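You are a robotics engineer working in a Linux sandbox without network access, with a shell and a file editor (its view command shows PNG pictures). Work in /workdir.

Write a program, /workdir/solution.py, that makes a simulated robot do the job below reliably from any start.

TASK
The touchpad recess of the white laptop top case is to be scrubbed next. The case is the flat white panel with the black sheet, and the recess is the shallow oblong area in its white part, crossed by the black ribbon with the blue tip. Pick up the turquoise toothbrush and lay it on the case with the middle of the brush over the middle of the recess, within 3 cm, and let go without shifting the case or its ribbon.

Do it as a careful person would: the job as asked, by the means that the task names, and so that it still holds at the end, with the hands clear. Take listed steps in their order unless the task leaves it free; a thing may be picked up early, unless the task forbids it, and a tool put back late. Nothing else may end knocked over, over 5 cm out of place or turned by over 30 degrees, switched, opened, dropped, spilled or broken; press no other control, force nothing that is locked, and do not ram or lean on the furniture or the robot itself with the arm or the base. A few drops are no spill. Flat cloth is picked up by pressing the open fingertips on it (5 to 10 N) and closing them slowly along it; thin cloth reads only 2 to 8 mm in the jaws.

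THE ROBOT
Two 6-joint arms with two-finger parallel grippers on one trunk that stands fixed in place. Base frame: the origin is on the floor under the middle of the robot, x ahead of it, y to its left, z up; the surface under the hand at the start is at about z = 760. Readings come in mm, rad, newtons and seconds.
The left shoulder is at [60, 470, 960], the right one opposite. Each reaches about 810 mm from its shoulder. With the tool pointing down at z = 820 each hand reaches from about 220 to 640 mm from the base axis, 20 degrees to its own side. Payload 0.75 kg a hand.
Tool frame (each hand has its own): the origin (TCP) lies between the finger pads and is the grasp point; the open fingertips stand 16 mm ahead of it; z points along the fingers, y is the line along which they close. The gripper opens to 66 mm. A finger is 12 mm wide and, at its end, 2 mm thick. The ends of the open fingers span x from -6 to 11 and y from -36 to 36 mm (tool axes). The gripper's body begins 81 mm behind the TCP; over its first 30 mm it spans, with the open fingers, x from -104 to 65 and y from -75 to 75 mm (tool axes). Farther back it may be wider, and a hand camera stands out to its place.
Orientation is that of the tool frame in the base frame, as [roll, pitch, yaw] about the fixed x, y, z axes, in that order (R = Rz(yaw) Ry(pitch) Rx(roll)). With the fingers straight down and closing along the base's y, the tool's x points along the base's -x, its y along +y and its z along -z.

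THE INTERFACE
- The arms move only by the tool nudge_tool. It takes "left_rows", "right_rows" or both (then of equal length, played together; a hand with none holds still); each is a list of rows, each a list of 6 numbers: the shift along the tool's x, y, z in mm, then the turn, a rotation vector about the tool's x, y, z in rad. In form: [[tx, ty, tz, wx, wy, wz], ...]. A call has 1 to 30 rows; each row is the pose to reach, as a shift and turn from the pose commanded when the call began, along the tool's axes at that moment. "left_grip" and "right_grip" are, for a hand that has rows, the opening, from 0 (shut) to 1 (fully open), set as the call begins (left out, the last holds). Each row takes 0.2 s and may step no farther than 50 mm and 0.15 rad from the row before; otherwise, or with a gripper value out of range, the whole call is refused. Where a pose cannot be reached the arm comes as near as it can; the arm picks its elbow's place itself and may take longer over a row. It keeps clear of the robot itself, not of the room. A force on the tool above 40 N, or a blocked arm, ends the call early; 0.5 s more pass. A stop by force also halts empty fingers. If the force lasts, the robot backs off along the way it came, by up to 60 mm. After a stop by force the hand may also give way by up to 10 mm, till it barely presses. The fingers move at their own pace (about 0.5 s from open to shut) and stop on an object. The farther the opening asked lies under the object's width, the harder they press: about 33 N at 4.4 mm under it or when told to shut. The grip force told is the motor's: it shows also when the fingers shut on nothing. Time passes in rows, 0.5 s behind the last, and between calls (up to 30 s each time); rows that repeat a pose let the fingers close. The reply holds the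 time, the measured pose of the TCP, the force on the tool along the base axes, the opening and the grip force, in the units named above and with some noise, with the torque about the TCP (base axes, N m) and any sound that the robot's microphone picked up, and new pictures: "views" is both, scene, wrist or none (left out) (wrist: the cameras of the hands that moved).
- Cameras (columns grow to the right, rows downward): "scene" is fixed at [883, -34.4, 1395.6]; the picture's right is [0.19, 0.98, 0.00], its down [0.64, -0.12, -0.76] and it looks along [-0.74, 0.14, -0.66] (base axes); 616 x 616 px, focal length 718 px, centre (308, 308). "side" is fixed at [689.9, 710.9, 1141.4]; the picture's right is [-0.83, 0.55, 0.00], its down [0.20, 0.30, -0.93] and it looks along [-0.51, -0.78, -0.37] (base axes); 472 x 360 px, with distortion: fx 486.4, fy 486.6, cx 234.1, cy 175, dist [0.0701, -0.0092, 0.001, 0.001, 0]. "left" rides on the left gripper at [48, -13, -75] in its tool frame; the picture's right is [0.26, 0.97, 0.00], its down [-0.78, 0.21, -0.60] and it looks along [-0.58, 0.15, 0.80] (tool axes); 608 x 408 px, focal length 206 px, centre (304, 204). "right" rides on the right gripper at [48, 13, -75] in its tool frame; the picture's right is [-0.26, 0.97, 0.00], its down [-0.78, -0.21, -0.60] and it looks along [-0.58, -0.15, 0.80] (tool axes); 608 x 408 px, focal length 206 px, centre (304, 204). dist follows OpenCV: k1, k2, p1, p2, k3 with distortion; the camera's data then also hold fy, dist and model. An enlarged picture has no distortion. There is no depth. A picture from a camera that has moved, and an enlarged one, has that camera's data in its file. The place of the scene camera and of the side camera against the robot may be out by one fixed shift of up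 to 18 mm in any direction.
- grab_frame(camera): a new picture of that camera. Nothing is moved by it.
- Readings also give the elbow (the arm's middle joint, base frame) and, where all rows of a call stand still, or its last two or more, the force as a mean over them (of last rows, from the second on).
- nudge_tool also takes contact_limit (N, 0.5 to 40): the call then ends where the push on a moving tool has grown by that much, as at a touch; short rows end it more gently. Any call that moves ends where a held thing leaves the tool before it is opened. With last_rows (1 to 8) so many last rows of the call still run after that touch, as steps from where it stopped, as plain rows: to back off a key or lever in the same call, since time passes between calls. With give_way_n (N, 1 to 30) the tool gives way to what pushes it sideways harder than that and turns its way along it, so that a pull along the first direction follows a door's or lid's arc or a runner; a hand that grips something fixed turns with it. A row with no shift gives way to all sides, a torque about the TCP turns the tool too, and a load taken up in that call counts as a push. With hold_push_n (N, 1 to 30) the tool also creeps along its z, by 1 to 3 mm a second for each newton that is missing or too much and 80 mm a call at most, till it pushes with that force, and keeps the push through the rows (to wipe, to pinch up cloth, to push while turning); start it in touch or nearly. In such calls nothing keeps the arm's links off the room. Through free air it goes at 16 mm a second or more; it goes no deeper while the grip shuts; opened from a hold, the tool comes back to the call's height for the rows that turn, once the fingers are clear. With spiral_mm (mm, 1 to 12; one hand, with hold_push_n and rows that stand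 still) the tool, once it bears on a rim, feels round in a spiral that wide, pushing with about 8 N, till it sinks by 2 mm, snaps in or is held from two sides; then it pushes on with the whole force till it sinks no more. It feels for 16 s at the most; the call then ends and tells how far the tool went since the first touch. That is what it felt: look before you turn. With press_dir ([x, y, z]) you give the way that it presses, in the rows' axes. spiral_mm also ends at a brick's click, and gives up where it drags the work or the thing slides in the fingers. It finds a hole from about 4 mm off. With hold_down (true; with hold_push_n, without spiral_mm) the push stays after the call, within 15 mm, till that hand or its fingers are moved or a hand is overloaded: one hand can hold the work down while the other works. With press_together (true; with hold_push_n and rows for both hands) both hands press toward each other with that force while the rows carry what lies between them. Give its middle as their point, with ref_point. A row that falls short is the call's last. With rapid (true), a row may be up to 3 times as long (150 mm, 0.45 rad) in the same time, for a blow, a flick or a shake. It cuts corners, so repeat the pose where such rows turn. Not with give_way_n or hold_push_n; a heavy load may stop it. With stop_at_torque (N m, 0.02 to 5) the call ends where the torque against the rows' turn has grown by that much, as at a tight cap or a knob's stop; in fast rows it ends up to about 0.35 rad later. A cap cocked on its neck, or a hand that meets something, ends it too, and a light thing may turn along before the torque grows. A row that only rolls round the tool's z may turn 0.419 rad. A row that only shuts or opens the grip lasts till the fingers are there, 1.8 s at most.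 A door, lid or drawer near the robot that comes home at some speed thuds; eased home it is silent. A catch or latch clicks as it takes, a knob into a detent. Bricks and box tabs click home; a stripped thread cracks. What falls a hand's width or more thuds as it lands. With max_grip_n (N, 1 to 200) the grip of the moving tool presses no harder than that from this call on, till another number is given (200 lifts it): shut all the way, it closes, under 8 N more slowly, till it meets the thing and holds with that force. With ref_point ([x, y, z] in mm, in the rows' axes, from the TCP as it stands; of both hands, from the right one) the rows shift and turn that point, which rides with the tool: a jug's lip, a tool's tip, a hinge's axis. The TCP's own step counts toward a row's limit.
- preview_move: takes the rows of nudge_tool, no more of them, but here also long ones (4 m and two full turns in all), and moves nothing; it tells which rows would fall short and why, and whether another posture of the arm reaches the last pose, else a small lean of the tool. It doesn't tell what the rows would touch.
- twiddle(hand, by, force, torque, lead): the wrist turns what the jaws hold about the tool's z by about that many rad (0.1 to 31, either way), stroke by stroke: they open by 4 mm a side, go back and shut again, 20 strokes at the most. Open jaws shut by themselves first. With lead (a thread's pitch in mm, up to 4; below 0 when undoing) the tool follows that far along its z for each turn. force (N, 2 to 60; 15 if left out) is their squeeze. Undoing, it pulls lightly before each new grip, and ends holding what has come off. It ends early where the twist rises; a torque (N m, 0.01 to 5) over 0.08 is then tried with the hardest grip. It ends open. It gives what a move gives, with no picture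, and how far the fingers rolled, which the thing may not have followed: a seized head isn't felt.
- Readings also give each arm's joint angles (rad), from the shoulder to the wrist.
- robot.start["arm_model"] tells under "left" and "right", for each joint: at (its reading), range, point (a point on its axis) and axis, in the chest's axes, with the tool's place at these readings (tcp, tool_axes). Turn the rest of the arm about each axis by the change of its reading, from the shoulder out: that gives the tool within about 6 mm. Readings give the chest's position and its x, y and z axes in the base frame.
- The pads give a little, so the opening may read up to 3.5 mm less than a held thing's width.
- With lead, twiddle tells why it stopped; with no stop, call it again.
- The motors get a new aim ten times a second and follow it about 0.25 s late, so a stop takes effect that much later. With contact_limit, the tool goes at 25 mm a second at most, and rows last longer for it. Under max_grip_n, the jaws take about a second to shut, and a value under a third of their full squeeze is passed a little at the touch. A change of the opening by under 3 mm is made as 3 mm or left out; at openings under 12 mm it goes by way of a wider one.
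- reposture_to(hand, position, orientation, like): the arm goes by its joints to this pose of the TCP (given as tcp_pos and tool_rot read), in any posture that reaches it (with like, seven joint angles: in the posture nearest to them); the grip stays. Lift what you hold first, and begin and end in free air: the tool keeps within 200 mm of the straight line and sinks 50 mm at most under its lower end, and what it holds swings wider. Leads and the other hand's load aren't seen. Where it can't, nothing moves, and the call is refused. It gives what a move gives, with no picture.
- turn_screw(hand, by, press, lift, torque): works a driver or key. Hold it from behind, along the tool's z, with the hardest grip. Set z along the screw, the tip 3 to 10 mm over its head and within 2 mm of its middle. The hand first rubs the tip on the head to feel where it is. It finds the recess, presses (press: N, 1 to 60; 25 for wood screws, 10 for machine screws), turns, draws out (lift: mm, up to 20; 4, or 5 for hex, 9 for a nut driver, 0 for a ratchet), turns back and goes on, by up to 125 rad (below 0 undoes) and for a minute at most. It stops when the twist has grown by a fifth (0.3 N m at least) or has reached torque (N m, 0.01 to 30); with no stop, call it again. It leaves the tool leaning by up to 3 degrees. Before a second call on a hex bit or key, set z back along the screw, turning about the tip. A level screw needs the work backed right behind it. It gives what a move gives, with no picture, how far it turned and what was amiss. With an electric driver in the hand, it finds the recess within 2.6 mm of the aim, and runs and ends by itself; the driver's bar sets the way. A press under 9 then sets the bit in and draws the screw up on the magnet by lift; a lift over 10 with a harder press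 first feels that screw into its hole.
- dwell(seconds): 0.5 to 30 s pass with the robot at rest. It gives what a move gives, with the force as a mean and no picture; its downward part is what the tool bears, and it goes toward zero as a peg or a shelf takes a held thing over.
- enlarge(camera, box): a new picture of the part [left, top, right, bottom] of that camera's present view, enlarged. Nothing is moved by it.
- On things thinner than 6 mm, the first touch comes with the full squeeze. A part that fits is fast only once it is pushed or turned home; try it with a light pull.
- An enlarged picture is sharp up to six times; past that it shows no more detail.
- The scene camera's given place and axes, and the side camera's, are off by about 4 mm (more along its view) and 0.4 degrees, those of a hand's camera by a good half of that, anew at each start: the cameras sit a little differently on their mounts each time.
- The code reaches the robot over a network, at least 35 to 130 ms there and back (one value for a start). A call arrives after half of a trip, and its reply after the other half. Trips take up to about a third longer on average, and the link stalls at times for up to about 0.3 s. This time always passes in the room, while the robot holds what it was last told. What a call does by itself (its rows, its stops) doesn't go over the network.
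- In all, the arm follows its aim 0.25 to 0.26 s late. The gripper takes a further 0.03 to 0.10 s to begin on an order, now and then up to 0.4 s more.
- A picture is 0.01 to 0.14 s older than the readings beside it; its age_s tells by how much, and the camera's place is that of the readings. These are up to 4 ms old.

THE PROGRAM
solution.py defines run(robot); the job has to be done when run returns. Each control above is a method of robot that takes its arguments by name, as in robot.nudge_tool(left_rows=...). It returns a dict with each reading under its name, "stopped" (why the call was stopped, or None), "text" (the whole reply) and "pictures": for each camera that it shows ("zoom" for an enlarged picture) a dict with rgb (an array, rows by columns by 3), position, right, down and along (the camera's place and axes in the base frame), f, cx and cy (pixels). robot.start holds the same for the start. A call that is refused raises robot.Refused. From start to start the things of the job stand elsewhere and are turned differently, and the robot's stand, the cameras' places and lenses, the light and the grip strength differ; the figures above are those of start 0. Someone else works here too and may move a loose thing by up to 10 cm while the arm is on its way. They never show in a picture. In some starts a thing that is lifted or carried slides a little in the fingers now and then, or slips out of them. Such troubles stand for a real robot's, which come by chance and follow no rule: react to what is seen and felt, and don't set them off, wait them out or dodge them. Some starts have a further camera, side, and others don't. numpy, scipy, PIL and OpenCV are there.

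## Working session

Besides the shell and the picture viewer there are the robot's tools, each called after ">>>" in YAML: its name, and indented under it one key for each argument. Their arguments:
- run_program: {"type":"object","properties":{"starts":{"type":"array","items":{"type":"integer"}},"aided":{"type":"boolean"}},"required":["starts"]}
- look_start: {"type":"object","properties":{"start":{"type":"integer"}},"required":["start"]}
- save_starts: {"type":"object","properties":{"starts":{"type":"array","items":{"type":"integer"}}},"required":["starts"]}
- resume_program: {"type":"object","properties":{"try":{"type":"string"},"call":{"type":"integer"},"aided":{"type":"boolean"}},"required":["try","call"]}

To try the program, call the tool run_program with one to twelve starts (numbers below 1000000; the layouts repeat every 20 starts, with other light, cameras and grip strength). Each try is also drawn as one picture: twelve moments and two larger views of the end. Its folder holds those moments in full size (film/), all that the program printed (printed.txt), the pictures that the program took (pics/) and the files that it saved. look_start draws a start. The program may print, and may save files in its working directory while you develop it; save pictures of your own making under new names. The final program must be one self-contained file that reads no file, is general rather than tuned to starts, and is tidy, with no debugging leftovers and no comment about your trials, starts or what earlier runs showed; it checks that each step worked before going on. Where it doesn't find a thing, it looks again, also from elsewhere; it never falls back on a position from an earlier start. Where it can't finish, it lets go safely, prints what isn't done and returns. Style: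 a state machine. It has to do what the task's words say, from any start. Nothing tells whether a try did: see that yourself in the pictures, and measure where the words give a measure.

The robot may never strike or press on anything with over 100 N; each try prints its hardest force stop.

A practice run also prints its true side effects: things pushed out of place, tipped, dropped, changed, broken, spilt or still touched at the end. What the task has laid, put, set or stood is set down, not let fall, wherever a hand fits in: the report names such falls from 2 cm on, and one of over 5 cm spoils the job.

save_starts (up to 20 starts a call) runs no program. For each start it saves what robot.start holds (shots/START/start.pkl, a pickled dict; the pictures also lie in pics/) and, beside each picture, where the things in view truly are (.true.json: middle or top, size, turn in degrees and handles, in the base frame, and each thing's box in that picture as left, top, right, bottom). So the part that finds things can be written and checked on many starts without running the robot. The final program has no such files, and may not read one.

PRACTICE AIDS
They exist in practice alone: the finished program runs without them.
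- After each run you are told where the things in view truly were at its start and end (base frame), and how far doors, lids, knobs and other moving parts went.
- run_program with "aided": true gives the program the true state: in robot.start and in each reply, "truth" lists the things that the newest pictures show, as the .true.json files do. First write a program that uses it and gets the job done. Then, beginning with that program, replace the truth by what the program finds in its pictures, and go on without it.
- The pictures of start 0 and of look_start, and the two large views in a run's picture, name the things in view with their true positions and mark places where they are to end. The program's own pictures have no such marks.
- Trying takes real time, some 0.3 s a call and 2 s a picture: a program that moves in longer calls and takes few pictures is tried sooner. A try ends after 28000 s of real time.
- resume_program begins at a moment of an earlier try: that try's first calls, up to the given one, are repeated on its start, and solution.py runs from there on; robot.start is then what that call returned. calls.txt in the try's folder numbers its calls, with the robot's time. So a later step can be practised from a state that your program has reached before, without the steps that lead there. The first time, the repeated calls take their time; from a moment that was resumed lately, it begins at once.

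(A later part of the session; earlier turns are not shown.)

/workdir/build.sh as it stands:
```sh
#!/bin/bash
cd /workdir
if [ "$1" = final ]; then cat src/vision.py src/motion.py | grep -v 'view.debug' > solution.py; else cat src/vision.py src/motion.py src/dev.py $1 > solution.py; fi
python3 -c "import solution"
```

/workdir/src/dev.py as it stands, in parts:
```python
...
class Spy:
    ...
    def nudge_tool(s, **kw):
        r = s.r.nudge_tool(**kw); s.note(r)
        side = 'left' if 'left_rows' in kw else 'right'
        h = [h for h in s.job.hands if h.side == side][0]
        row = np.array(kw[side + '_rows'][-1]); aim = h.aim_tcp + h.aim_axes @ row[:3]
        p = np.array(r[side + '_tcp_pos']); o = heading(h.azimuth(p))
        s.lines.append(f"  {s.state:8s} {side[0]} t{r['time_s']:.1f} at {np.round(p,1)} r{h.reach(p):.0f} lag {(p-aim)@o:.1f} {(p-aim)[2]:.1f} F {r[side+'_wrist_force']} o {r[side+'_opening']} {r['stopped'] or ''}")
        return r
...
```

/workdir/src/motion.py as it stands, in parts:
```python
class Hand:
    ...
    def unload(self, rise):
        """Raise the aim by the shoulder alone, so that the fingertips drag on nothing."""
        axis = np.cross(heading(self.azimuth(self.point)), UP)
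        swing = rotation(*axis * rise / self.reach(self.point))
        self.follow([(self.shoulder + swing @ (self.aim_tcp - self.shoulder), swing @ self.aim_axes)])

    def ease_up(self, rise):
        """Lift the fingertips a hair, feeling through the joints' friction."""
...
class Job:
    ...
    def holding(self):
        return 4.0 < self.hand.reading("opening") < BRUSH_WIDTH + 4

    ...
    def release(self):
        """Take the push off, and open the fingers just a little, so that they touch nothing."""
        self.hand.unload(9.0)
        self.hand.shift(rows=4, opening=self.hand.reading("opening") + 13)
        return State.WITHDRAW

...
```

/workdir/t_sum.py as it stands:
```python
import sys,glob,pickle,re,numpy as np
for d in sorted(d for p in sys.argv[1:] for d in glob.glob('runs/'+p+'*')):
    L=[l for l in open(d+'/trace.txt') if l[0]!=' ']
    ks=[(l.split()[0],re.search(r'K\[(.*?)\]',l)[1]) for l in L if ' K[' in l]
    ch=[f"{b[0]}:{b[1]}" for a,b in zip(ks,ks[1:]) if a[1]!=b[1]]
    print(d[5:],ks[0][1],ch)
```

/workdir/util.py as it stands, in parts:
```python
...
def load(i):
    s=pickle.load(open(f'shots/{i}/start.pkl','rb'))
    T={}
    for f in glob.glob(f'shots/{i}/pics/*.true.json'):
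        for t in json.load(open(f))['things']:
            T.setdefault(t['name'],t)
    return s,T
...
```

```bash
cd /workdir && grep -n -E 'LOWER|RELEASE|WITHDRAW' runs/014_start53/trace.txt | tail -24; ls runs/014_start53 runs/014_start53/film; cat runs/014_start53/printed.txt
```

```text
6:ALIGN>WITHDRAW l t12 pt[295 133 811] tilt[-2  2] B[255  43]87 m0.97 |true [236, 9, 768] -92 0
7:  WITHDRAW l t13.9 at [293.7 131.5 864.8] r411 lag -5.7 -12.8 F [-1.3, 2.0, -10.6] o 66.0 
8:WITHDRAW>SURVEY l t14 pt[294 132 854] tilt[-2  2] |true [236, 9, 768] -92 0
42:AIM>LOWER r t57 pt[413 -82 818] tilt[2 0] C[ 401 -121  766]3 m0.95 P[ 401 -121]93 |true [413, -116, 819] -92 1 K[446, -99] R[330, -104, 766]
43:  LOWER    r t59.2 at [403.  -88.  811.7] r514 lag -1.8 -9.2 F [6.5, 7.2, -4.6] o 14.4 
44:  LOWER    r t61.2 at [399.1 -88.6 792.8] r510 lag 3.8 7.8 F [1.6, 0.6, 5.4] o 14.4 
45:  LOWER    r t62.4 at [398.  -87.8 790.5] r510 lag 3.7 7.0 F [0.4, -0.1, 5.9] o 14.4 
46:  LOWER    r t63.6 at [397.9 -87.6 789.7] r510 lag 3.8 7.7 F [0.3, -0.5, 5.1] o 14.4 
47:  LOWER    r t64.8 at [397.8 -87.8 788.1] r510 lag 3.5 7.6 F [0.0, -1.0, 4.6] o 14.4 
48:  LOWER    r t66.0 at [397.8 -87.6 786.9] r510 lag 3.7 7.9 F [1.6, 2.3, 5.3] o 14.4 
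49:  LOWER    r t67.1 at [397.7 -87.6 785.3] r510 lag 3.6 7.8 F [1.2, 1.3, 4.7] o 14.4 
50:  LOWER    r t68.3 at [397.6 -87.7 785. ] r510 lag 3.5 9.0 F [-4.5, -5.5, 6.8] o 14.4 
51:  LOWER    r t69.5 at [397.7 -87.5 784.9] r510 lag 3.7 10.4 F [-3.2, -4.0, 9.8] o 14.4 
52:  LOWER    r t70.3 at [397.6 -87.5 785. ] r510 lag 3.6 4.9 F [-5.6, -6.8, 5.0] o 14.4 
53:LOWER>RELEASE r t70 pt[398 -87 774] tilt[2 0] s33 dr0/3 sk-0 gh2.0 o14.4 |true [399, -121, 774] -89 1 K[446, -99] R[330, -104, 766]
54:  RELEASE  r t71.1 at [397.1 -88.2 785. ] r509 lag -0.3 -4.1 F [6.0, 6.1, -0.4] o 14.4 
55:  RELEASE  r t72.9 at [396.9 -88.2 784.9] r509 lag -0.4 -4.2 F [4.3, 5.4, -1.5] o 27.3 
56:RELEASE>WITHDRAW r t73 pt[397 -88 774] tilt[2 0] |true [399, -122, 774] -89 6 K[443, -99] R[328, -104, 768]
57:  WITHDRAW r t74.4 at [396.9 -88.3 809.6] r509 lag -6.2 -18.4 F [0.5, 0.1, -8.5] o 27.3 
58:  WITHDRAW r t76.2 at [397.9 -86.3 868.2] r511 lag -4.2 -16.2 F [0.0, -1.2, -6.5] o 66.0 
59:WITHDRAW>SURVEY r t76 pt[398 -87 857] tilt[2 0] |true [399, -122, 774] -89 6
runs/014_start53:
calls.txt
film
film.png
log.pkl
pics
printed.txt
solution.py
trace.txt

runs/014_start53/film:
00_0s.png
01_7s.png
02_12s.png
03_23s.png
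04_33s.png
05_38s.png
06_50s.png
07_57s.png
08_68s.png
09_76s.png
10_83s.png
11_85s.png
Trying again: the toothbrush is not where it was.
The brush's middle lies 4 mm from the middle of the recess.
The brush's middle lies 2 mm from the middle of the recess.
Done: the toothbrush lies over the touchpad recess, and the hands are clear.
```

```bash
cd /workdir && grep -n -E 'LOWER|RELEASE|WITHDRAW' runs/014_start46/trace.txt | tail -24; cat t_pics.py
```

```text
111:  LOWER    l t129.2 at [271.5  -8.  776.7] r522 lag 2.8 6.6 F [-0.4, 1.4, 5.8] o 7.2 
112:  LOWER    l t130.4 at [271.3  -8.  775.7] r522 lag 2.8 7.1 F [-2.4, 6.1, 6.9] o 7.2 
113:  LOWER    l t131.2 at [271.   -7.5 775.7] r522 lag 2.2 0.8 F [-1.8, 1.5, 1.1] o 7.2 
114:LOWER>RELEASE l t131 pt[271  -8 765] tilt[2 2] s36 dr0/-3 sk-2 gh1.4 o7.2 |true [274, -51, 767] -85 90 K[446, -99] R[330, -104, 766]
115:  RELEASE  l t132.0 at [270.5  -6.4 776.1] r521 lag -2.1 -7.8 F [0.0, 0.8, -4.0] o 7.2 
116:  RELEASE  l t133.6 at [270.5  -6.4 776.3] r521 lag -2.1 -7.6 F [1.5, -4.0, -2.7] o 20.0 
117:RELEASE>WITHDRAW l t134 pt[271  -6 765] tilt[2 2] |true [273, -49, 767] -85 90 K[446, -99] R[330, -104, 766]
118:  WITHDRAW l t135.4 at [270.8  -7.5 809.7] r522 lag -4.9 -18.9 F [-0.7, 1.7, -7.8] o 20.0 
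119:  WITHDRAW l t137.5 at [270.5  -6.8 866.5] r521 lag -4.6 -18.4 F [-0.4, 1.9, -8.2] o 66.0 
120:WITHDRAW>SURVEY l t138 pt[270  -6 856] tilt[2 2] |true [273, -49, 767] -85 90
149:CARRY>LOWER r t175 pt[353 -58 824] tilt[2 0] s35 dr20/-3 sk-0 gh3.6 o7.2 |true [387, -59, 806] -12 92
150:  LOWER    r t178.7 at [398.8 -93.1 848.9] r507 lag -6.8 -22.9 F [-3.0, -2.1, -6.2] o 7.2 
151:  LOWER    r t180.9 at [400.4 -92.  804.3] r509 lag 3.0 4.7 F [2.2, 6.4, 6.9] o 7.2 
152:  LOWER    r t182.7 at [399.5 -92.5 790.2] r508 lag -0.3 1.3 F [-15.3, -15.9, 6.1] o 7.2 
153:  LOWER    r t183.9 at [399.7 -92.3 790.1] r508 lag -0.0 2.7 F [-15.1, -15.0, 7.3] o 7.2 
154:  LOWER    r t185.1 at [399.9 -92.2 790.1] r508 lag 0.2 4.2 F [-7.6, -8.8, 9.1] o 7.2 
155:  LOWER    r t185.9 at [400.  -92.1 790.1] r508 lag 0.3 -1.7 F [-2.8, -2.4, 3.7] o 7.2 
156:LOWER>RELEASE r t186 pt[400 -92 779] tilt[2 1] s36 dr9/-3 sk-0 gh3.6 o7.2 |true [403, -127, 773] -89 91 K[445, -101] R[330, -106, 767]
157:  RELEASE  r t186.7 at [399.3 -93.  790.3] r507 lag -3.7 -10.5 F [-4.4, -3.2, -1.6] o 7.2 
158:  RELEASE  r t188.1 at [399.7 -93.4 790.4] r507 lag -3.7 -10.4 F [4.2, 3.6, -0.8] o 20.0 
159:RELEASE>WITHDRAW r t188 pt[400 -93 779] tilt[2 1] |true [403, -128, 773] -89 96 K[445, -101] R[330, -106, 767]
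160:  WITHDRAW r t189.7 at [398.1 -94.8 803. ] r505 lag -8.1 -24.9 F [-2.6, -3.7, -8.2] o 20.0 
161:  WITHDRAW r t191.7 at [401.9 -91.  865.6] r510 lag -4.8 -25.3 F [-1.1, -1.0, -9.2] o 66.0 
162:WITHDRAW>SURVEY r t192 pt[401 -91 855] tilt[2 1] |true [403, -128, 773] -89 96
import sys,pickle,cv2,numpy as np
from t_view import *
tiles=[]
for spec in sys.argv[1:]:
    d,ids=spec.split(':'); log=pickle.load(open(f'runs/{d}/log.pkl','rb'))
    if ids=='?':
        print(d,' '.join(f"{i}:{st[:3]}{list(r['pictures'])[0][:2]}" for i,(st,r) in enumerate(log[:70]))); continue
    for i in map(int,ids.split(',')):
        st,r=log[i]; c,v=getview(r); img=cv2.resize(v.rgb.astype(np.uint8),(608,408))
        b=r['T']['old toothbrush']
        cv2.putText(img,f"{d} {i} {st} {b['centre']} t{b['tilt']}",(4,14),0,0.45,(255,255,0),1); tiles.append(img)
if tiles:
    if len(tiles)%2: tiles.append(tiles[0]*0)
    cv2.imwrite('pics/a.png',np.vstack([np.hstack(tiles[i:i+2]) for i in range(0,len(tiles),2)])[...,::-1])
```

```bash
cd /workdir && python3 t_pics.py 014_start53:? && python3 - <<'E'
import pickle
log=pickle.load(open('runs/014_start53/log.pkl','rb'))
for k,v in log[-1][1]['T'].items():
    if 'case' in k or 'ribbon' in k or 'brush' in k: print(k,v)
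E
```

```text
014_start53 0:SURsc 1:SURsi 2:SURle 3:SURri 4:APPle 5:ALIle 6:SURsc 7:SURsi 8:SURle 9:SURri 10:APPri 11:ALIri 12:ALIri 13:GRIri 14:GRIri 15:GRIri 16:CARri 17:CARri 18:CARri 19:LOWri 20:SURsc 21:SURsi 22:SURle 23:SURri 24:SURsc 25:SURsi 26:SURle 27:SURri
old toothbrush {'name': 'old toothbrush', 'centre': [399.0, -122.0, 774.0], 'size': [164.0, 16.0, 15.0], 'yaw': -89.0, 'tilt': 6, 'foot_top_z': [764.0, 783.0]}
keyboard ribbon {'name': 'keyboard ribbon', 'centre': [379.0, -116.0, 768.0], 'corners': [[431.0, -128.0, 768.0], [431.0, -104.0, 768.0], [328.0, -104.0, 768.0], [328.0, -128.0, 768.0]], 'top_z': 772.0, 'own_corners': [[328.0, -104.0, 768.0], [328.0, -128.0, 768.0], [431.0, -128.0, 768.0], [431.0, -104.0, 768.0]], 'lies_open': 1.0}
laptop top case {'name': 'laptop top case', 'centre': [443.0, -99.0, 767.0], 'size': [287.0, 187.0, 14.0], 'yaw': -90.0, 'tilt': 0, 'foot_top_z': [760.0, 773.0]}
```

View /workdir/runs/014_start53/film.png

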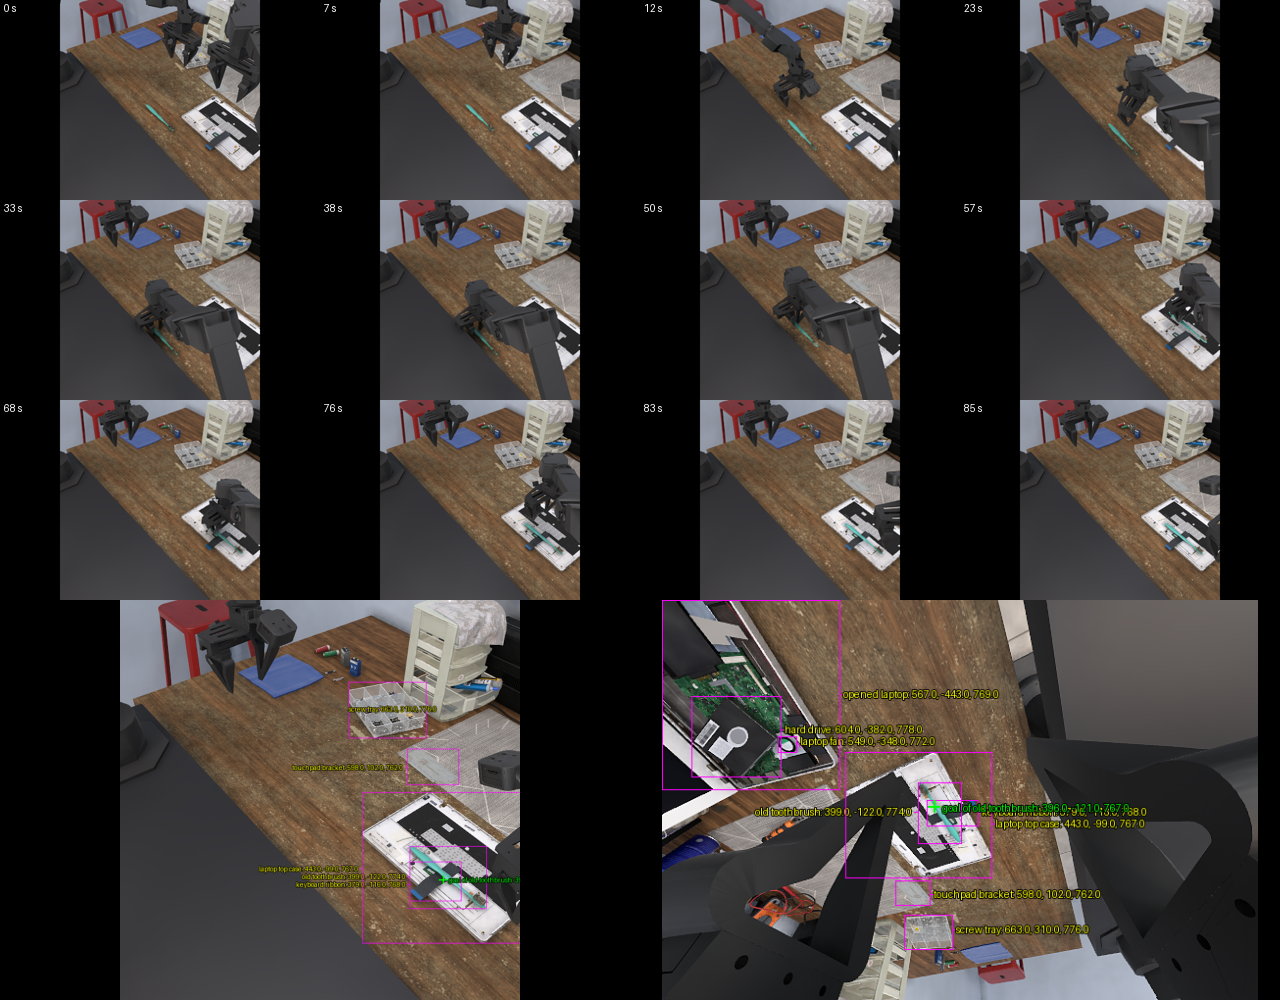

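```bash
cd /workdir && cp src/motion.py src/motion_v14.bak && python3 - <<'E'
s=open('src/motion.py').read()
s=s.replace('''        """Take the push off, and open the fingers just a little, so that they touch nothing."""
        self.hand.unload(9.0)
''','''        """Take the fingertips off the surface, and open them just a little, so that they touch nothing."""
        self.hand.ease_up(0.7)
''')
open('src/motion.py','w').write(s)
E
./build.sh
```

```text
(no output)
```

>>> run_program:
  starts: [53,45,48,55,47,49]
  aided: true

```text
start 53: the program ran to its end; ended at 110 s after 104 calls; force stops 0; side effects: none; picture: runs/015_start53/film.png
truly, at the start (base frame, mm): old toothbrush middle [288.0, 94.0, 768.0], turned -90.0 degrees; touchpad recess top [398.0, -121.0, 767.0], turned -90.0 degrees; keyboard ribbon middle [381.0, -116.0, 769.0], its own corners [[330.0, -104.0, 766.0], [330.0, -128.0, 766.0], [433.0, -128.0, 768.0], [433.0, -104.0, 768.0]], 100% lying open; touchpad bracket middle [598.0, 102.0, 762.0], turned -94.0 degrees; laptop top case middle [446.0, -99.0, 767.0], turned -90.0 degrees; screw tray middle [663.0, 310.0, 776.0], turned -109.0 degrees; buzzer disc middle [704.0, 266.0, 765.0], turned -91.0 degrees; yellow warning plate middle [700.0, 292.0, 765.0], turned -132.0 degrees; laptop fan middle [549.0, -348.0, 772.0], turned to -0.0 degrees (shut 0.0, open 360.0); woven work mat middle [723.0, -50.0, 761.0], turned -92.0 degrees; memory module middle [790.0, 270.0, 868.0], turned -93.0 degrees; pink pry tool middle [769.0, 245.0, 774.0], turned -90.0 degrees; antistatic wrap middle [822.0, 231.0, 993.0], its own corners [[770.0, 320.0, 1005.0], [733.0, 187.0, 961.0], [872.0, 169.0, 933.0], [908.0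, 293.0, 995.0]], 70% lying open; desoldering pump middle [814.0, 189.0, 840.0], turned -167.0 degrees; top tower drawer middle [815.0, 265.0, 967.0], slid to 0.0 (shut 0.0, open 95.0); fourth tower drawer middle [815.0, 263.0, 920.0], slid to 0.0 (shut 0.0, open 95.0)
truly, at the end (base frame, mm): old toothbrush middle [394.0, -124.0, 773.0], turned -90.0 degrees; touchpad recess top [397.0, -121.0, 767.0], turned -90.0 degrees; keyboard ribbon middle [380.0, -116.0, 768.0], its own corners [[329.0, -103.0, 767.0], [329.0, -127.0, 767.0], [431.0, -128.0, 768.0], [431.0, -104.0, 768.0]], 100% lying open; laptop top case middle [444.0, -99.0, 767.0], turned -90.0 degrees; laptop fan middle [549.0, -348.0, 772.0], turned to -0.0 degrees (shut 0.0, open 360.0); opened laptop middle [567.0, -443.0, 769.0], turned -100.0 degrees; hard drive middle [604.0, -382.0, 778.0], turned -78.0 degrees; touchpad bracket middle [598.0, 102.0, 762.0], turned -94.0 degrees; screw tray middle [663.0, 310.0, 776.0], turned -109.0 degrees
truly, parts that move: laptop fan turns from 0 (shut) to 360 (open) degrees: -0 at the start, -0 to -0 on the way, -0 at the end; top tower drawer slides from 0 (shut) to 95 (open) mm: 0 at the start, 0 to 0 on the way, 0 at the end; fourth tower drawer slides from 0 (shut) to 95 (open) mm: 0 at the start, 0 to 0 on the way, 0 at the end
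The left hand was stopped: stopped in row 11 (left hand): the held thing left the tool; the commanded pose is now the measured one
Trying again: the toothbrush slipped out of the fingers.
Trying again: the toothbrush has sagged in the fingers.
The brush's middle lies 4 mm from the middle of the recess.
The brush's middle lies 4 mm from the middle of the recess.
Done: the toothbrush lies over the touchpad recess, and the hands are clear.

start 45: the program ran to its end; ended at 184 s after 167 calls; force stops 0; side effects: none; picture: runs/015_start45/film.png
truly, at the start (base frame, mm): old toothbrush middle [456.0, 141.0, 768.0], turned -90.0 degrees; touchpad recess top [448.0, -121.0, 767.0], turned -90.0 degrees; keyboard ribbon middle [431.0, -116.0, 769.0], its own corners [[380.0, -104.0, 766.0], [380.0, -128.0, 766.0], [483.0, -128.0, 768.0], [483.0, -104.0, 768.0]], 100% lying open; laptop top case middle [496.0, -99.0, 767.0], turned -90.0 degrees; laptop fan middle [599.0, -348.0, 772.0], turned to -0.0 degrees (shut 0.0, open 360.0); hard drive middle [654.0, -382.0, 778.0], turned -78.0 degrees; opened laptop middle [617.0, -443.0, 769.0], turned -100.0 degrees; touchpad bracket middle [648.0, 102.0, 762.0], turned -94.0 degrees; red precision screwdriver middle [741.0, -171.0, 769.0], turned 86.0 degrees
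truly, at the end (base frame, mm): old toothbrush middle [448.0, -118.0, 774.0], turned -90.0 degrees; touchpad recess top [448.0, -121.0, 767.0], turned -90.0 degrees; keyboard ribbon middle [431.0, -116.0, 768.0], its own corners [[380.0, -104.0, 768.0], [380.0, -128.0, 768.0], [483.0, -128.0, 768.0], [483.0, -104.0, 768.0]], 100% lying open; laptop top case middle [496.0, -99.0, 767.0], turned -90.0 degrees; laptop fan middle [599.0, -348.0, 772.0], turned to -0.0 degrees (shut 0.0, open 360.0); opened laptop middle [617.0, -443.0, 769.0], turned -100.0 degrees; hard drive middle [654.0, -382.0, 778.0], turned -78.0 degrees
truly, parts that move: laptop fan turns from 0 (shut) to 360 (open) degrees: -0 at the start, -0 to -0 on the way, -0 at the end; second tower drawer slides from 0 (shut) to 95 (open) mm: 56 at the start, 56 to 56 on the way, 56 at the end; third tower drawer slides from 0 (shut) to 95 (open) mm: 0 at the start, 0 to 0 on the way, 0 at the end; fourth tower drawer slides from 0 (shut) to 95 (open) mm: 0 at the start, 0 to 0 on the way, 0 at the end; bottom tower drawer slides from 0 (shut) to 95 (open) mm: 0 at the start, 0 to 0 on the way, 0 at the end
Trying again: the toothbrush is no longer under the hand.
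The left hand was stopped: stopped in row 7 (left hand): the held thing left the tool; the commanded pose is now the measured one
Trying again: the toothbrush slipped out of the fingers.
The brush's middle lies 2 mm from the middle of the recess.
The brush's middle lies 2 mm from the middle of the recess.
Done: the toothbrush lies over the touchpad recess, and the hands are clear.

start 48: the program ran to its end; ended at 138 s after 126 calls; force stops 0; side effects: none; picture: runs/015_start48/film.png
truly, at the start (base frame, mm): old toothbrush middle [343.0, 208.0, 768.0], turned -90.0 degrees; touchpad recess top [448.0, -71.0, 767.0], turned -90.0 degrees; keyboard ribbon middle [431.0, -66.0, 769.0], its own corners [[380.0, -54.0, 766.0], [380.0, -78.0, 766.0], [483.0, -78.0, 768.0], [483.0, -54.0, 768.0]], 100% lying open; laptop top case middle [496.0, -49.0, 767.0], turned -90.0 degrees; laptop fan middle [599.0, -298.0, 772.0], turned to -0.0 degrees (shut 0.0, open 360.0); touchpad bracket middle [648.0, 152.0, 762.0], turned -94.0 degrees; hard drive middle [654.0, -332.0, 778.0], turned -78.0 degrees; screw tray middle [713.0, 360.0, 776.0], turned -109.0 degrees; opened laptop middle [617.0, -393.0, 769.0], turned -100.0 degrees; vibration motor middle [736.0, 314.0, 767.0], turned -177.0 degrees; red precision screwdriver middle [741.0, -121.0, 769.0], turned 86.0 degrees; steel fixing tab middle [749.0, 300.0, 765.0], turned -30.0 degrees; orange precision screwdriver middle [759.0, -176.0, 768.0], turned 99.0 degrees; yellow warning plate middle [750.0, 343.0, 765.0], turned -132.0 degrees; buzzer disc middle [754.0, 316.0, 765.0], turned -91.0 degrees; woven work mat middle [773.0, 0.0, 761.0], turned -92.0 degrees
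truly, at the end (base frame, mm): old toothbrush middle [454.0, -70.0, 774.0], turned -90.0 degrees; touchpad recess top [448.0, -71.0, 767.0], turned -90.0 degrees; keyboard ribbon middle [432.0, -66.0, 768.0], its own corners [[380.0, -54.0, 768.0], [380.0, -78.0, 768.0], [483.0, -78.0, 768.0], [483.0, -54.0, 768.0]], 100% lying open; laptop fan middle [599.0, -298.0, 772.0], turned to -0.0 degrees (shut 0.0, open 360.0); laptop top case middle [496.0, -48.0, 767.0], turned -90.0 degrees; opened laptop middle [617.0, -393.0, 769.0], turned -100.0 degrees; hard drive middle [654.0, -332.0, 778.0], turned -78.0 degrees
truly, parts that move: laptop fan turns from 0 (shut) to 360 (open) degrees: -0 at the start, -0 to -0 on the way, -0 at the end
Trying again: the toothbrush is not where it was.
The brush's middle lies 6 mm from the middle of the recess.
The brush's middle lies 6 mm from the middle of the recess.
Done: the toothbrush lies over the touchpad recess, and the hands are clear.

start 55: the program ran to its end; ended at 146 s after 134 calls; force stops 0; side effects: none; picture: runs/015_start55/film.png
truly, at the start (base frame, mm): old toothbrush middle [404.0, 302.0, 768.0], turned -90.0 degrees; touchpad recess top [448.0, -71.0, 767.0], turned -90.0 degrees; keyboard ribbon middle [431.0, -66.0, 769.0], its own corners [[380.0, -54.0, 766.0], [380.0, -78.0, 766.0], [483.0, -78.0, 768.0], [483.0, -54.0, 768.0]], 100% lying open; laptop top case middle [496.0, -49.0, 767.0], turned -90.0 degrees; screw tray middle [713.0, 360.0, 776.0], turned -109.0 degrees; touchpad bracket middle [648.0, 152.0, 762.0], turned -94.0 degrees; yellow warning plate middle [750.0, 343.0, 765.0], turned -132.0 degrees; buzzer disc middle [754.0, 316.0, 765.0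], turned -91.0 degrees; coin cell middle [741.0, 423.0, 766.0], turned -90.0 degrees; memory module middle [840.0, 320.0, 868.0], turned -93.0 degrees; top tower drawer middle [865.0, 315.0, 967.0], slid to 0.0 (shut 0.0, open 95.0); fourth tower drawer middle [865.0, 313.0, 920.0], slid to 0.0 (shut 0.0, open 95.0); memory module middle [865.0, 320.0, 915.0], turned -85.0 degrees; drawer tower middle [865.0, 312.0, 881.0], turned -90.0 degrees; antistatic wrap middle [872.0, 282.0, 993.0], its own corners [[820.0, 371.0, 1005.0], [783.0, 237.0, 961.0], [922.0, 219.0, 933.0], [958.0, 344.0, 995.0]], 70% lying open; pink pry tool middle [819.0, 295.0, 774.0], turned -90.0 degrees
truly, at the end (base frame, mm): old toothbrush middle [450.0, -69.0, 774.0], turned -90.0 degrees; touchpad recess top [448.0, -71.0, 767.0], turned -90.0 degrees; keyboard ribbon middle [431.0, -66.0, 768.0], its own corners [[380.0, -54.0, 768.0], [380.0, -78.0, 768.0], [483.0, -77.0, 768.0], [483.0, -53.0, 768.0]], 100% lying open; laptop fan middle [599.0, -298.0, 772.0], turned to -0.0 degrees (shut 0.0, open 360.0); laptop top case middle [496.0, -48.0, 767.0], turned -90.0 degrees; opened laptop middle [617.0, -393.0, 769.0], turned -100.0 degrees; hard drive middle [654.0, -332.0, 778.0], turned -78.0 degrees
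truly, parts that move: top tower drawer slides from 0 (shut) to 95 (open) mm: 0 at the start, 0 to 0 on the way, 0 at the end; fourth tower drawer slides from 0 (shut) to 95 (open) mm: 0 at the start, 0 to 0 on the way, 0 at the end; third tower drawer slides from 0 (shut) to 95 (open) mm: 0 at the start, 0 to 0 on the way, 0 at the end; laptop fan turns from 0 (shut) to 360 (open) degrees: -0 at the start, -0 to -0 on the way, -0 at the end
The brush's middle lies 3 mm from the middle of the recess.
The brush's middle lies 2 mm from the middle of the recess.
Done: the toothbrush lies over the touchpad recess, and the hands are clear.

start 47: the program ran to its end; ended at 163 s after 162 calls; force stops 0; side effects: none; picture: runs/015_start47/film.png
truly, at the start (base frame, mm): old toothbrush middle [356.0, 262.0, 768.0], turned -90.0 degrees; touchpad recess top [398.0, -121.0, 767.0], turned -90.0 degrees; keyboard ribbon middle [381.0, -116.0, 769.0], its own corners [[330.0, -104.0, 766.0], [330.0, -128.0, 766.0], [433.0, -128.0, 768.0], [433.0, -104.0, 768.0]], 100% lying open; laptop top case middle [446.0, -99.0, 767.0], turned -90.0 degrees; touchpad bracket middle [598.0, 102.0, 762.0], turned -94.0 degrees; laptop fan middle [549.0, -348.0, 772.0], turned to -0.0 degrees (shut 0.0, open 360.0); screw tray middle [663.0, 310.0, 776.0], turned -109.0 degrees; red precision screwdriver middle [691.0, -171.0, 769.0], turned 86.0 degrees; hard drive middle [604.0, -382.0, 778.0], turned -78.0 degrees
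truly, at the end (base frame, mm): old toothbrush middle [402.0, -117.0, 774.0], turned -90.0 degrees; touchpad recess top [398.0, -121.0, 767.0], turned -90.0 degrees; keyboard ribbon middle [382.0, -116.0, 768.0], its own corners [[330.0, -104.0, 767.0], [330.0, -128.0, 767.0], [433.0, -128.0, 768.0], [433.0, -104.0, 768.0]], 100% lying open; laptop top case middle [446.0, -98.0, 767.0], turned -90.0 degrees; laptop fan middle [549.0, -348.0, 772.0], turned to -0.0 degrees (shut 0.0, open 360.0); opened laptop middle [567.0, -443.0, 769.0], turned -100.0 degrees; hard drive middle [604.0, -382.0, 778.0], turned -78.0 degrees; touchpad bracket middle [598.0, 102.0, 762.0], turned -94.0 degrees; screw tray middle [663.0, 310.0, 776.0], turned -109.0 degrees
truly, parts that move: laptop fan turns from 0 (shut) to 360 (open) degrees: -0 at the start, -0 to -0 on the way, -0 at the end; third tower drawer slides from 0 (shut) to 95 (open) mm: 0 at the start, 0 to 0 on the way, 0 at the end
The right hand was stopped: stopped in row 7 (right hand): the held thing left the tool; the commanded pose is now the measured one
Trying again: the toothbrush slipped out of the fingers.
The brush's middle lies 6 mm from the middle of the recess.
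The brush's middle lies 6 mm from the middle of the recess.
Done: the toothbrush lies over the touchpad recess, and the hands are clear.

start 49: the program ran to its end; ended at 138 s after 127 calls; force stops 0; side effects: none; picture: runs/015_start49/film.png
truly, at the start (base frame, mm): old toothbrush middle [369.0, 119.0, 768.0], turned -90.0 degrees; touchpad recess top [398.0, -171.0, 767.0], turned -90.0 degrees; keyboard ribbon middle [381.0, -166.0, 769.0], its own corners [[330.0, -154.0, 766.0], [330.0, -178.0, 766.0], [433.0, -178.0, 768.0], [433.0, -154.0, 768.0]], 100% lying open; laptop top case middle [446.0, -149.0, 767.0], turned -90.0 degrees; laptop fan middle [549.0, -398.0, 772.0], turned to -0.0 degrees (shut 0.0, open 360.0); touchpad bracket middle [598.0, 52.0, 762.0], turned -94.0 degrees; red precision screwdriver middle [691.0, -221.0, 769.0], turned 86.0 degrees; woven work mat middle [723.0, -100.0, 761.0], turned -92.0 degrees; hard drive middle [604.0, -432.0, 778.0], turned -78.0 degrees; orange precision screwdriver middle [709.0, -276.0, 768.0], turned 99.0 degrees; opened laptop middle [567.0, -493.0, 769.0], turned -100.0 degrees; screw tray middle [663.0, 260.0, 776.0], turned -109.0 degrees
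truly, at the end (base frame, mm): old toothbrush middle [404.0, -168.0, 774.0], turned -90.0 degrees; touchpad recess top [398.0, -171.0, 767.0], turned -90.0 degrees; keyboard ribbon middle [382.0, -166.0, 768.0], its own corners [[330.0, -154.0, 768.0], [330.0, -178.0, 768.0], [433.0, -178.0, 768.0], [433.0, -154.0, 768.0]], 100% lying open; laptop top case middle [446.0, -148.0, 767.0], turned -90.0 degrees; laptop fan middle [549.0, -398.0, 772.0], turned to -0.0 degrees (shut 0.0, open 360.0); opened laptop middle [567.0, -493.0, 769.0], turned -100.0 degrees; hard drive middle [604.0, -432.0, 778.0], turned -78.0 degrees
truly, parts that move: laptop fan turns from 0 (shut) to 360 (open) degrees: -0 at the start, -0 to -0 on the way, -0 at the end; second tower drawer slides from 0 (shut) to 95 (open) mm: 56 at the start, 56 to 56 on the way, 56 at the end; bottom tower drawer slides from 0 (shut) to 95 (open) mm: 0 at the start, 0 to 0 on the way, 0 at the end; fourth tower drawer slides from 0 (shut) to 95 (open) mm: 0 at the start, 0 to 0 on the way, 0 at the end
Trying again: the toothbrush is no longer under the hand.
The brush's middle lies 6 mm from the middle of the recess.
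The brush's middle lies 6 mm from the middle of the recess.
Done: the toothbrush lies over the touchpad recess, and the hands are clear.
```

```bash
cd /workdir && python3 t_sum.py 015; for s in 53 48 49; do echo == $s; grep -E 'LOWER|RELEASE' runs/015_start$s/trace.txt | tail -15; done
```

```text
015_start45 496, -99 []
015_start47 446, -99 ['LOWER>RELEASE:446, -98']
015_start48 496, -49 ['LOWER>RELEASE:496, -48']
015_start49 446, -149 ['LOWER>RELEASE:446, -148']
015_start53 446, -99 ['LOWER>RELEASE:445, -99', 'RELEASE>WITHDRAW:444, -99']
015_start55 496, -49 ['LOWER>RELEASE:496, -48']
== 53
  LOWER    r t86.3 at [398.8 -86.2 786.3] r512 lag 3.2 5.2 F [-0.9, -3.1, 8.6] o 7.2 
  LOWER    r t87.5 at [398.9 -86.1 786.2] r512 lag 3.4 6.6 F [-1.5, -4.8, 11.6] o 7.2 
  LOWER    r t88.3 at [398.9 -86.1 786.3] r512 lag 3.4 1.6 F [-3.4, -5.7, 5.0] o 7.2 
LOWER>RELEASE r t88 pt[399 -86 775] tilt[2 0] s36 dr6/-3 sk0 gh4.1 o7.2 |true [397, -123, 773] -88 89 K[445, -99] R[330, -104, 767]
  RELEASE  r t89.1 at [398.8 -86.1 786.4] r512 lag 1.6 -3.3 F [3.2, 0.1, 1.9] o 7.2 
  RELEASE  r t89.9 at [397.9 -86.2 786.4] r511 lag 0.3 -5.3 F [5.2, 5.1, 2.0] o 7.2 
  RELEASE  r t90.7 at [397.4 -86.5 786.5] r511 lag -0.9 -7.2 F [-2.9, -4.7, -1.0] o 7.2 
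  RELEASE  r t91.5 at [396.8 -86.8 786.6] r510 lag -2.2 -9.1 F [4.2, 4.7, -0.8] o 7.2 
  RELEASE  r t92.3 at [397.1 -86.2 786.5] r511 lag -2.2 -11.2 F [3.4, 3.2, -2.7] o 7.2 
  RELEASE  r t93.1 at [396.8 -86.5 786.6] r511 lag -3.2 -13.1 F [3.4, 5.2, -3.1] o 7.2 
  RELEASE  r t93.8 at [396.8 -86.4 786.7] r511 lag -3.8 -15.0 F [10.2, 10.7, -3.7] o 7.2 
  RELEASE  r t94.6 at [396.9 -86.4 786.8] r511 lag -4.3 -16.9 F [7.7, 9.2, -5.9] o 7.2 
  RELEASE  r t95.4 at [396.3 -86.7 787.1] r510 lag -5.6 -18.6 F [5.8, 6.3, -4.7] o 7.2 
  RELEASE  r t97.0 at [396.8 -86.1 786.5] r511 lag -4.8 -19.2 F [12.4, 13.0, -6.2] o 20.1 
RELEASE>WITHDRAW r t97 pt[397 -86 776] tilt[2 0] |true [394, -124, 773] -90 88 K[444, -99] R[329, -103, 767]
== 48
  LOWER    r t111.5 at [449.6 -36.9 806.7] r582 lag 0.8 5.9 F [-19.1, -21.1, 1.7] o 14.5 
  LOWER    r t113.4 at [448.7 -36.5 793.6] r582 lag 0.2 6.5 F [-13.4, -15.8, 3.6] o 14.5 
  LOWER    r t114.6 at [448.5 -36.3 791.7] r582 lag 0.2 6.1 F [-16.2, -17.7, 4.6] o 14.5 
  LOWER    r t115.8 at [449.2 -35.6 791.6] r583 lag 1.2 7.5 F [-7.0, -7.2, 5.0] o 14.5 
  LOWER    r t117.0 at [449.1 -35.6 789.7] r583 lag 1.1 7.1 F [-6.7, -8.8, 4.7] o 14.5 
  LOWER    r t118.3 at [449.1 -35.6 788.5] r583 lag 1.1 7.4 F [-12.5, -14.5, 4.4] o 14.5 
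  LOWER    r t119.5 at [449.2 -35.4 787.8] r583 lag 1.3 8.2 F [-11.6, -13.6, 4.4] o 14.5 
  LOWER    r t120.7 at [449.2 -35.3 785.8] r583 lag 1.4 7.7 F [-13.2, -15.6, 5.1] o 14.5 
  LOWER    r t122.0 at [449.4 -35.1 785.7] r584 lag 1.7 9.1 F [-13.0, -14.1, 5.9] o 14.5 
  LOWER    r t123.2 at [450.  -34.2 785.7] r585 lag 2.8 10.6 F [-3.3, -3.3, 9.5] o 14.5 
  LOWER    r t124.0 at [450.  -34.2 785.8] r585 lag 2.8 4.8 F [-7.4, -7.8, 2.7] o 14.5 
LOWER>RELEASE r t124 pt[451 -34 775] tilt[2 0] s36 dr6/3 sk-0 gh3.0 o14.5 |true [451, -70, 774] -90 1 K[496, -48] R[380, -54, 768]
  RELEASE  r t124.8 at [450.  -34.3 789.7] r585 lag 1.2 3.7 F [-17.0, -19.3, 1.6] o 14.5 
  RELEASE  r t126.4 at [450.3 -34.1 788.5] r585 lag 1.5 2.5 F [7.2, 7.0, 2.5] o 27.4 
RELEASE>WITHDRAW r t126 pt[451 -34 778] tilt[2 0] |true [454, -70, 774] -90 5 K[496, -48] R[380, -54, 768]
== 49
  LOWER    r t112.8 at [ 399.6 -130.3  788.3] r480 lag -0.3 5.4 F [-9.8, -11.0, 4.7] o 14.5 
  LOWER    r t114.0 at [ 399.8 -130.2  786.6] r480 lag -0.1 5.2 F [-8.3, -9.4, 4.7] o 14.5 
  LOWER    r t115.2 at [ 399.6 -129.9  785.5] r481 lag -0.0 5.6 F [-9.0, -10.6, 4.7] o 14.5 
  LOWER    r t116.4 at [ 400.  -129.8  784.3] r481 lag 0.3 5.9 F [-8.4, -8.9, 5.0] o 14.5 
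  LOWER    r t117.6 at [ 400.8 -129.1  784.2] r482 lag 1.4 7.3 F [-4.8, -5.3, 7.7] o 14.5 
  LOWER    r t118.4 at [ 400.8 -129.1  784.2] r482 lag 1.4 2.9 F [-5.3, -5.2, 2.4] o 14.5 
LOWER>RELEASE r t118 pt[ 401 -129  773] tilt[1 0] s36 dr3/3 sk-1 gh2.4 o14.5 |true [403, -168, 774] -89 1 K[446, -148] R[330, -154, 766]
  RELEASE  r t119.2 at [ 400.9 -129.   784.3] r482 lag -0.3 -2.0 F [-1.5, -1.6, -1.1] o 14.5 
  RELEASE  r t120.0 at [ 400.7 -129.2  784.4] r482 lag -1.3 -3.9 F [-1.7, -1.8, -2.9] o 14.5 
  RELEASE  r t120.8 at [ 400.5 -129.3  784.5] r482 lag -2.2 -5.8 F [5.4, 6.2, -1.9] o 14.5 
  RELEASE  r t121.7 at [ 400.5 -129.3  784.7] r482 lag -2.9 -7.6 F [-0.1, -0.5, -4.9] o 14.5 
  RELEASE  r t122.5 at [ 400.4 -129.   784.8] r482 lag -3.5 -9.5 F [3.1, 3.3, -5.2] o 14.5 
  RELEASE  r t123.4 at [ 400.3 -129.   785.2] r482 lag -4.2 -11.1 F [7.1, 6.2, -5.0] o 14.5 
  RELEASE  r t125.0 at [ 400.9 -128.5  785.6] r482 lag -3.4 -10.7 F [10.2, 9.1, -5.2] o 27.5 
RELEASE>WITHDRAW r t125 pt[ 401 -128  775] tilt[1 0] |true [404, -168, 774] -90 5 K[446, -148] R[330, -154, 768]
```

```bash
cd /workdir && cat > src/inject2.py <<'E'

class _Job(Job):
    """exercises the search and give-up paths"""
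    def __init__(self, robot):
        super().__init__(robot)
        self.mode = int(abs(robot.start['left_tcp_pos'][0]) * 10) % 4
        self.n = 0
        print('MODE', self.mode)
    def lying_brush(self, view, case):
        if self.mode == 0: return None
        if self.mode == 1 and self.searches < 3: return None
        return super().lying_brush(view, case)
    def carry(self):
        if self.mode == 2 and self.final_leg:
            self.hand.robot.nudge_tool(left_rows=[[500, 0, 0, 0, 0, 0]])
        return super().carry()
    def sight_case(self):
        return False if self.mode == 3 and self.holding() else super().sight_case()
    def sight_all(self):
        return None if self.mode == 3 and (self.holding() or self.n) else super().sight_all()
    def take_back(self, trouble):
        self.n += 1
        return super().take_back(trouble)
E
./build.sh src/inject2.py; python3 - <<'E'
import pickle,glob,os
for d in sorted(glob.glob('/workdir/shots/*')):
    try:
        s=pickle.load(open(d+'/start.pkl','rb')); print(os.path.basename(d), int(abs(s['left_tcp_pos'][0])*10)%4, end=' | ')
    except Exception as e: print(d,e)
E
```

```text
0 0 | 1 1 | 10 2 | 11 3 | 12 2 | 13 3 | 14 1 | 15 2 | 16 1 | 17 3 | 18 3 | 19 0 | 2 0 | 3 0 | 4 3 | 5 0 | 6 0 | 7 2 | 8 1 | 9 3 | 
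```

>>> run_program:
  starts: [2,8,12,13]
  aided: true

```text
start 2: the program ran to its end; ended at 50 s after 60 calls; force stops 0; side effects: none; picture: runs/016_start2/film.png
truly, at the start (base frame, mm): old toothbrush middle [393.0, 289.0, 768.0], turned -90.0 degrees; touchpad recess top [398.0, -121.0, 767.0], turned -90.0 degrees; keyboard ribbon middle [381.0, -116.0, 769.0], its own corners [[330.0, -104.0, 766.0], [330.0, -128.0, 766.0], [433.0, -128.0, 768.0], [433.0, -104.0, 768.0]], 100% lying open; laptop top case middle [446.0, -99.0, 767.0], turned -90.0 degrees; touchpad bracket middle [598.0, 102.0, 762.0], turned -94.0 degrees; screw tray middle [663.0, 310.0, 776.0], turned -109.0 degrees
truly, at the end (base frame, mm): old toothbrush middle [393.0, 289.0, 768.0], turned -90.0 degrees; touchpad recess top [398.0, -121.0, 767.0], turned -90.0 degrees; keyboard ribbon middle [381.0, -116.0, 769.0], its own corners [[330.0, -104.0, 766.0], [330.0, -128.0, 766.0], [433.0, -128.0, 768.0], [433.0, -104.0, 768.0]], 100% lying open; laptop top case middle [446.0, -99.0, 767.0], turned -90.0 degrees; laptop fan middle [549.0, -348.0, 772.0], turned to -0.0 degrees (shut 0.0, open 360.0); opened laptop middle [567.0, -443.0, 769.0], turned -100.0 degrees; hard drive middle [604.0, -382.0, 778.0], turned -78.0 degrees; touchpad bracket middle [598.0, 102.0, 762.0], turned -94.0 degrees; screw tray middle [663.0, 310.0, 776.0], turned -109.0 degrees
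truly, parts that move: laptop fan turns from 0 (shut) to 360 (open) degrees: -0 at the start, -0 to -0 on the way, -0 at the end; fourth tower drawer slides from 0 (shut) to 95 (open) mm: 0 at the start, 0 to 0 on the way, 0 at the end; third tower drawer slides from 0 (shut) to 95 (open) mm: 0 at the start, 0 to 0 on the way, 0 at the end; laptop lid turns from 0 (shut) to 130 (open) degrees: 108.5 at the start, 108.5 to 108.5 on the way, 108.5 at the end; top tower drawer slides from 0 (shut) to 95 (open) mm: 0 at the start, 0 to 0 on the way, 0 at the end; tape roll turns from 0 (shut) to 360 (open) degrees: -0 at the start, -0 to -0 on the way, -0 at the end
MODE 0
Not done: the toothbrush is not known to lie over the recess; the toothbrush was not found.

start 8: the program ran to its end; ended at 145 s after 144 calls; force stops 0; side effects: none; picture: runs/016_start8/film.png
truly, at the start (base frame, mm): old toothbrush middle [343.0, 208.0, 768.0], turned -90.0 degrees; touchpad recess top [448.0, -71.0, 767.0], turned -90.0 degrees; keyboard ribbon middle [431.0, -66.0, 769.0], its own corners [[380.0, -54.0, 766.0], [380.0, -78.0, 766.0], [483.0, -78.0, 768.0], [483.0, -54.0, 768.0]], 100% lying open; laptop top case middle [496.0, -49.0, 767.0], turned -90.0 degrees; touchpad bracket middle [648.0, 152.0, 762.0], turned -94.0 degrees
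truly, at the end (base frame, mm): old toothbrush middle [452.0, -69.0, 774.0], turned -89.0 degrees; touchpad recess top [448.0, -71.0, 767.0], turned -90.0 degrees; keyboard ribbon middle [431.0, -66.0, 768.0], its own corners [[380.0, -54.0, 768.0], [380.0, -78.0, 768.0], [483.0, -78.0, 768.0], [483.0, -54.0, 768.0]], 100% lying open; laptop fan middle [599.0, -298.0, 772.0], turned to -0.0 degrees (shut 0.0, open 360.0); laptop top case middle [495.0, -49.0, 767.0], turned -90.0 degrees; opened laptop middle [617.0, -393.0, 769.0], turned -100.0 degrees; hard drive middle [654.0, -332.0, 778.0], turned -78.0 degrees
truly, parts that move: laptop fan turns from 0 (shut) to 360 (open) degrees: -0 at the start, -0 to -0 on the way, -0 at the end
MODE 1
The brush's middle lies 4 mm from the middle of the recess.
The brush's middle lies 4 mm from the middle of the recess.
Done: the toothbrush lies over the touchpad recess, and the hands are clear.

start 12: the program ran to its end; ended at 118 s after 106 calls; force stops 0; side effects: none; picture: runs/016_start12/film.png
truly, at the start (base frame, mm): old toothbrush middle [340.0, 265.0, 768.0], turned -90.0 degrees; touchpad recess top [398.0, -121.0, 767.0], turned -90.0 degrees; keyboard ribbon middle [381.0, -116.0, 769.0], its own corners [[330.0, -104.0, 766.0], [330.0, -128.0, 766.0], [433.0, -128.0, 768.0], [433.0, -104.0, 768.0]], 100% lying open; laptop top case middle [446.0, -99.0, 767.0], turned -90.0 degrees; touchpad bracket middle [598.0, 102.0, 762.0], turned -94.0 degrees; laptop fan middle [549.0, -348.0, 772.0], turned to -0.0 degrees (shut 0.0, open 360.0); screw tray middle [663.0, 310.0, 776.0], turned -109.0 degrees; red precision screwdriver middle [691.0, -171.0, 769.0], turned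 86.0 degrees; woven work mat middle [723.0, -50.0, 761.0], turned -92.0 degrees; hard drive middle [604.0, -382.0, 778.0], turned -78.0 degrees; orange precision screwdriver middle [709.0, -226.0, 768.0], turned 99.0 degrees
truly, at the end (base frame, mm): old toothbrush middle [271.0, -32.0, 768.0], turned -87.0 degrees; touchpad recess top [398.0, -121.0, 767.0], turned -90.0 degrees; keyboard ribbon middle [381.0, -116.0, 769.0], its own corners [[330.0, -104.0, 766.0], [330.0, -128.0, 766.0], [433.0, -128.0, 768.0], [433.0, -104.0, 768.0]], 100% lying open; laptop top case middle [446.0, -99.0, 767.0], turned -90.0 degrees; laptop fan middle [549.0, -348.0, 772.0], turned to -0.0 degrees (shut 0.0, open 360.0); opened laptop middle [567.0, -443.0, 769.0], turned -100.0 degrees; hard drive middle [604.0, -382.0, 778.0], turned -78.0 degrees; touchpad bracket middle [598.0, 102.0, 762.0], turned -94.0 degrees; screw tray middle [663.0, 310.0, 776.0], turned -109.0 degrees
truly, parts that move: laptop fan turns from 0 (shut) to 360 (open) degrees: -0 at the start, -0 to -0 on the way, -0 at the end
MODE 2
Not done: the toothbrush is not known to lie over the recess; a call was refused (row 1 steps farther than a row can; nothing moved).

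start 13: the program ran to its end; ended at 102 s after 81 calls; force stops 0; side effects: none; picture: runs/016_start13/film.png
truly, at the start (base frame, mm): old toothbrush middle [288.0, 94.0, 768.0], turned -90.0 degrees; touchpad recess top [398.0, -121.0, 767.0], turned -90.0 degrees; keyboard ribbon middle [381.0, -116.0, 769.0], its own corners [[330.0, -104.0, 766.0], [330.0, -128.0, 766.0], [433.0, -128.0, 768.0], [433.0, -104.0, 768.0]], 100% lying open; laptop top case middle [446.0, -99.0, 767.0], turned -90.0 degrees; laptop fan middle [549.0, -348.0, 772.0], turned to -0.0 degrees (shut 0.0, open 360.0); touchpad bracket middle [598.0, 102.0, 762.0], turned -94.0 degrees; hard drive middle [604.0, -382.0, 778.0], turned -78.0 degrees; opened laptop middle [567.0, -443.0, 769.0], turned -100.0 degrees; red precision screwdriver middle [691.0, -171.0, 769.0], turned 86.0 degrees; screw tray middle [663.0, 310.0, 776.0], turned -109.0 degrees; orange precision screwdriver middle [709.0, -226.0, 768.0], turned 99.0 degrees; laptop lid middle [689.0, -465.0, 866.0], turned to 108.5 degrees (shut 0.0, open 130.0); card reader middle [707.0, -368.0, 767.0], turned -100.0 degrees; woven work mat middle [723.0, -50.0, 761.0], turned -92.0 degrees; memory module middle [790.0, 270.0, 868.0], turned -93.0 degrees; pink pry tool middle [769.0, 245.0, 774.0], turned -90.0 degrees
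truly, at the end (base frame, mm): old toothbrush middle [332.0, 124.0, 768.0], turned -89.0 degrees; touchpad recess top [398.0, -121.0, 767.0], turned -90.0 degrees; keyboard ribbon middle [381.0, -116.0, 769.0], its own corners [[330.0, -104.0, 766.0], [330.0, -128.0, 766.0], [433.0, -128.0, 768.0], [433.0, -104.0, 768.0]], 100% lying open; laptop top case middle [446.0, -99.0, 767.0], turned -90.0 degrees; laptop fan middle [549.0, -348.0, 772.0], turned to -0.0 degrees (shut 0.0, open 360.0); opened laptop middle [567.0, -443.0, 769.0], turned -100.0 degrees; hard drive middle [604.0, -382.0, 778.0], turned -78.0 degrees; touchpad bracket middle [598.0, 102.0, 762.0], turned -94.0 degrees; screw tray middle [663.0, 310.0, 776.0], turned -109.0 degrees
truly, parts that move: laptop fan turns from 0 (shut) to 360 (open) degrees: -0 at the start, -0 to -0 on the way, -0 at the end; laptop lid turns from 0 (shut) to 130 (open) degrees: 108.5 at the start, 108.5 to 108.5 on the way, 108.5 at the end; top tower drawer slides from 0 (shut) to 95 (open) mm: 0 at the start, 0 to 0 on the way, 0 at the end; fourth tower drawer slides from 0 (shut) to 95 (open) mm: 0 at the start, 0 to 0 on the way, 0 at the end; third tower drawer slides from 0 (shut) to 95 (open) mm: 0 at the start, 0 to 0 on the way, 0 at the end
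MODE 3
Trying again: the toothbrush is not where it was.
Trying again: the case was not found.
Not done: the toothbrush is not known to lie over the recess; the case was not found.
```

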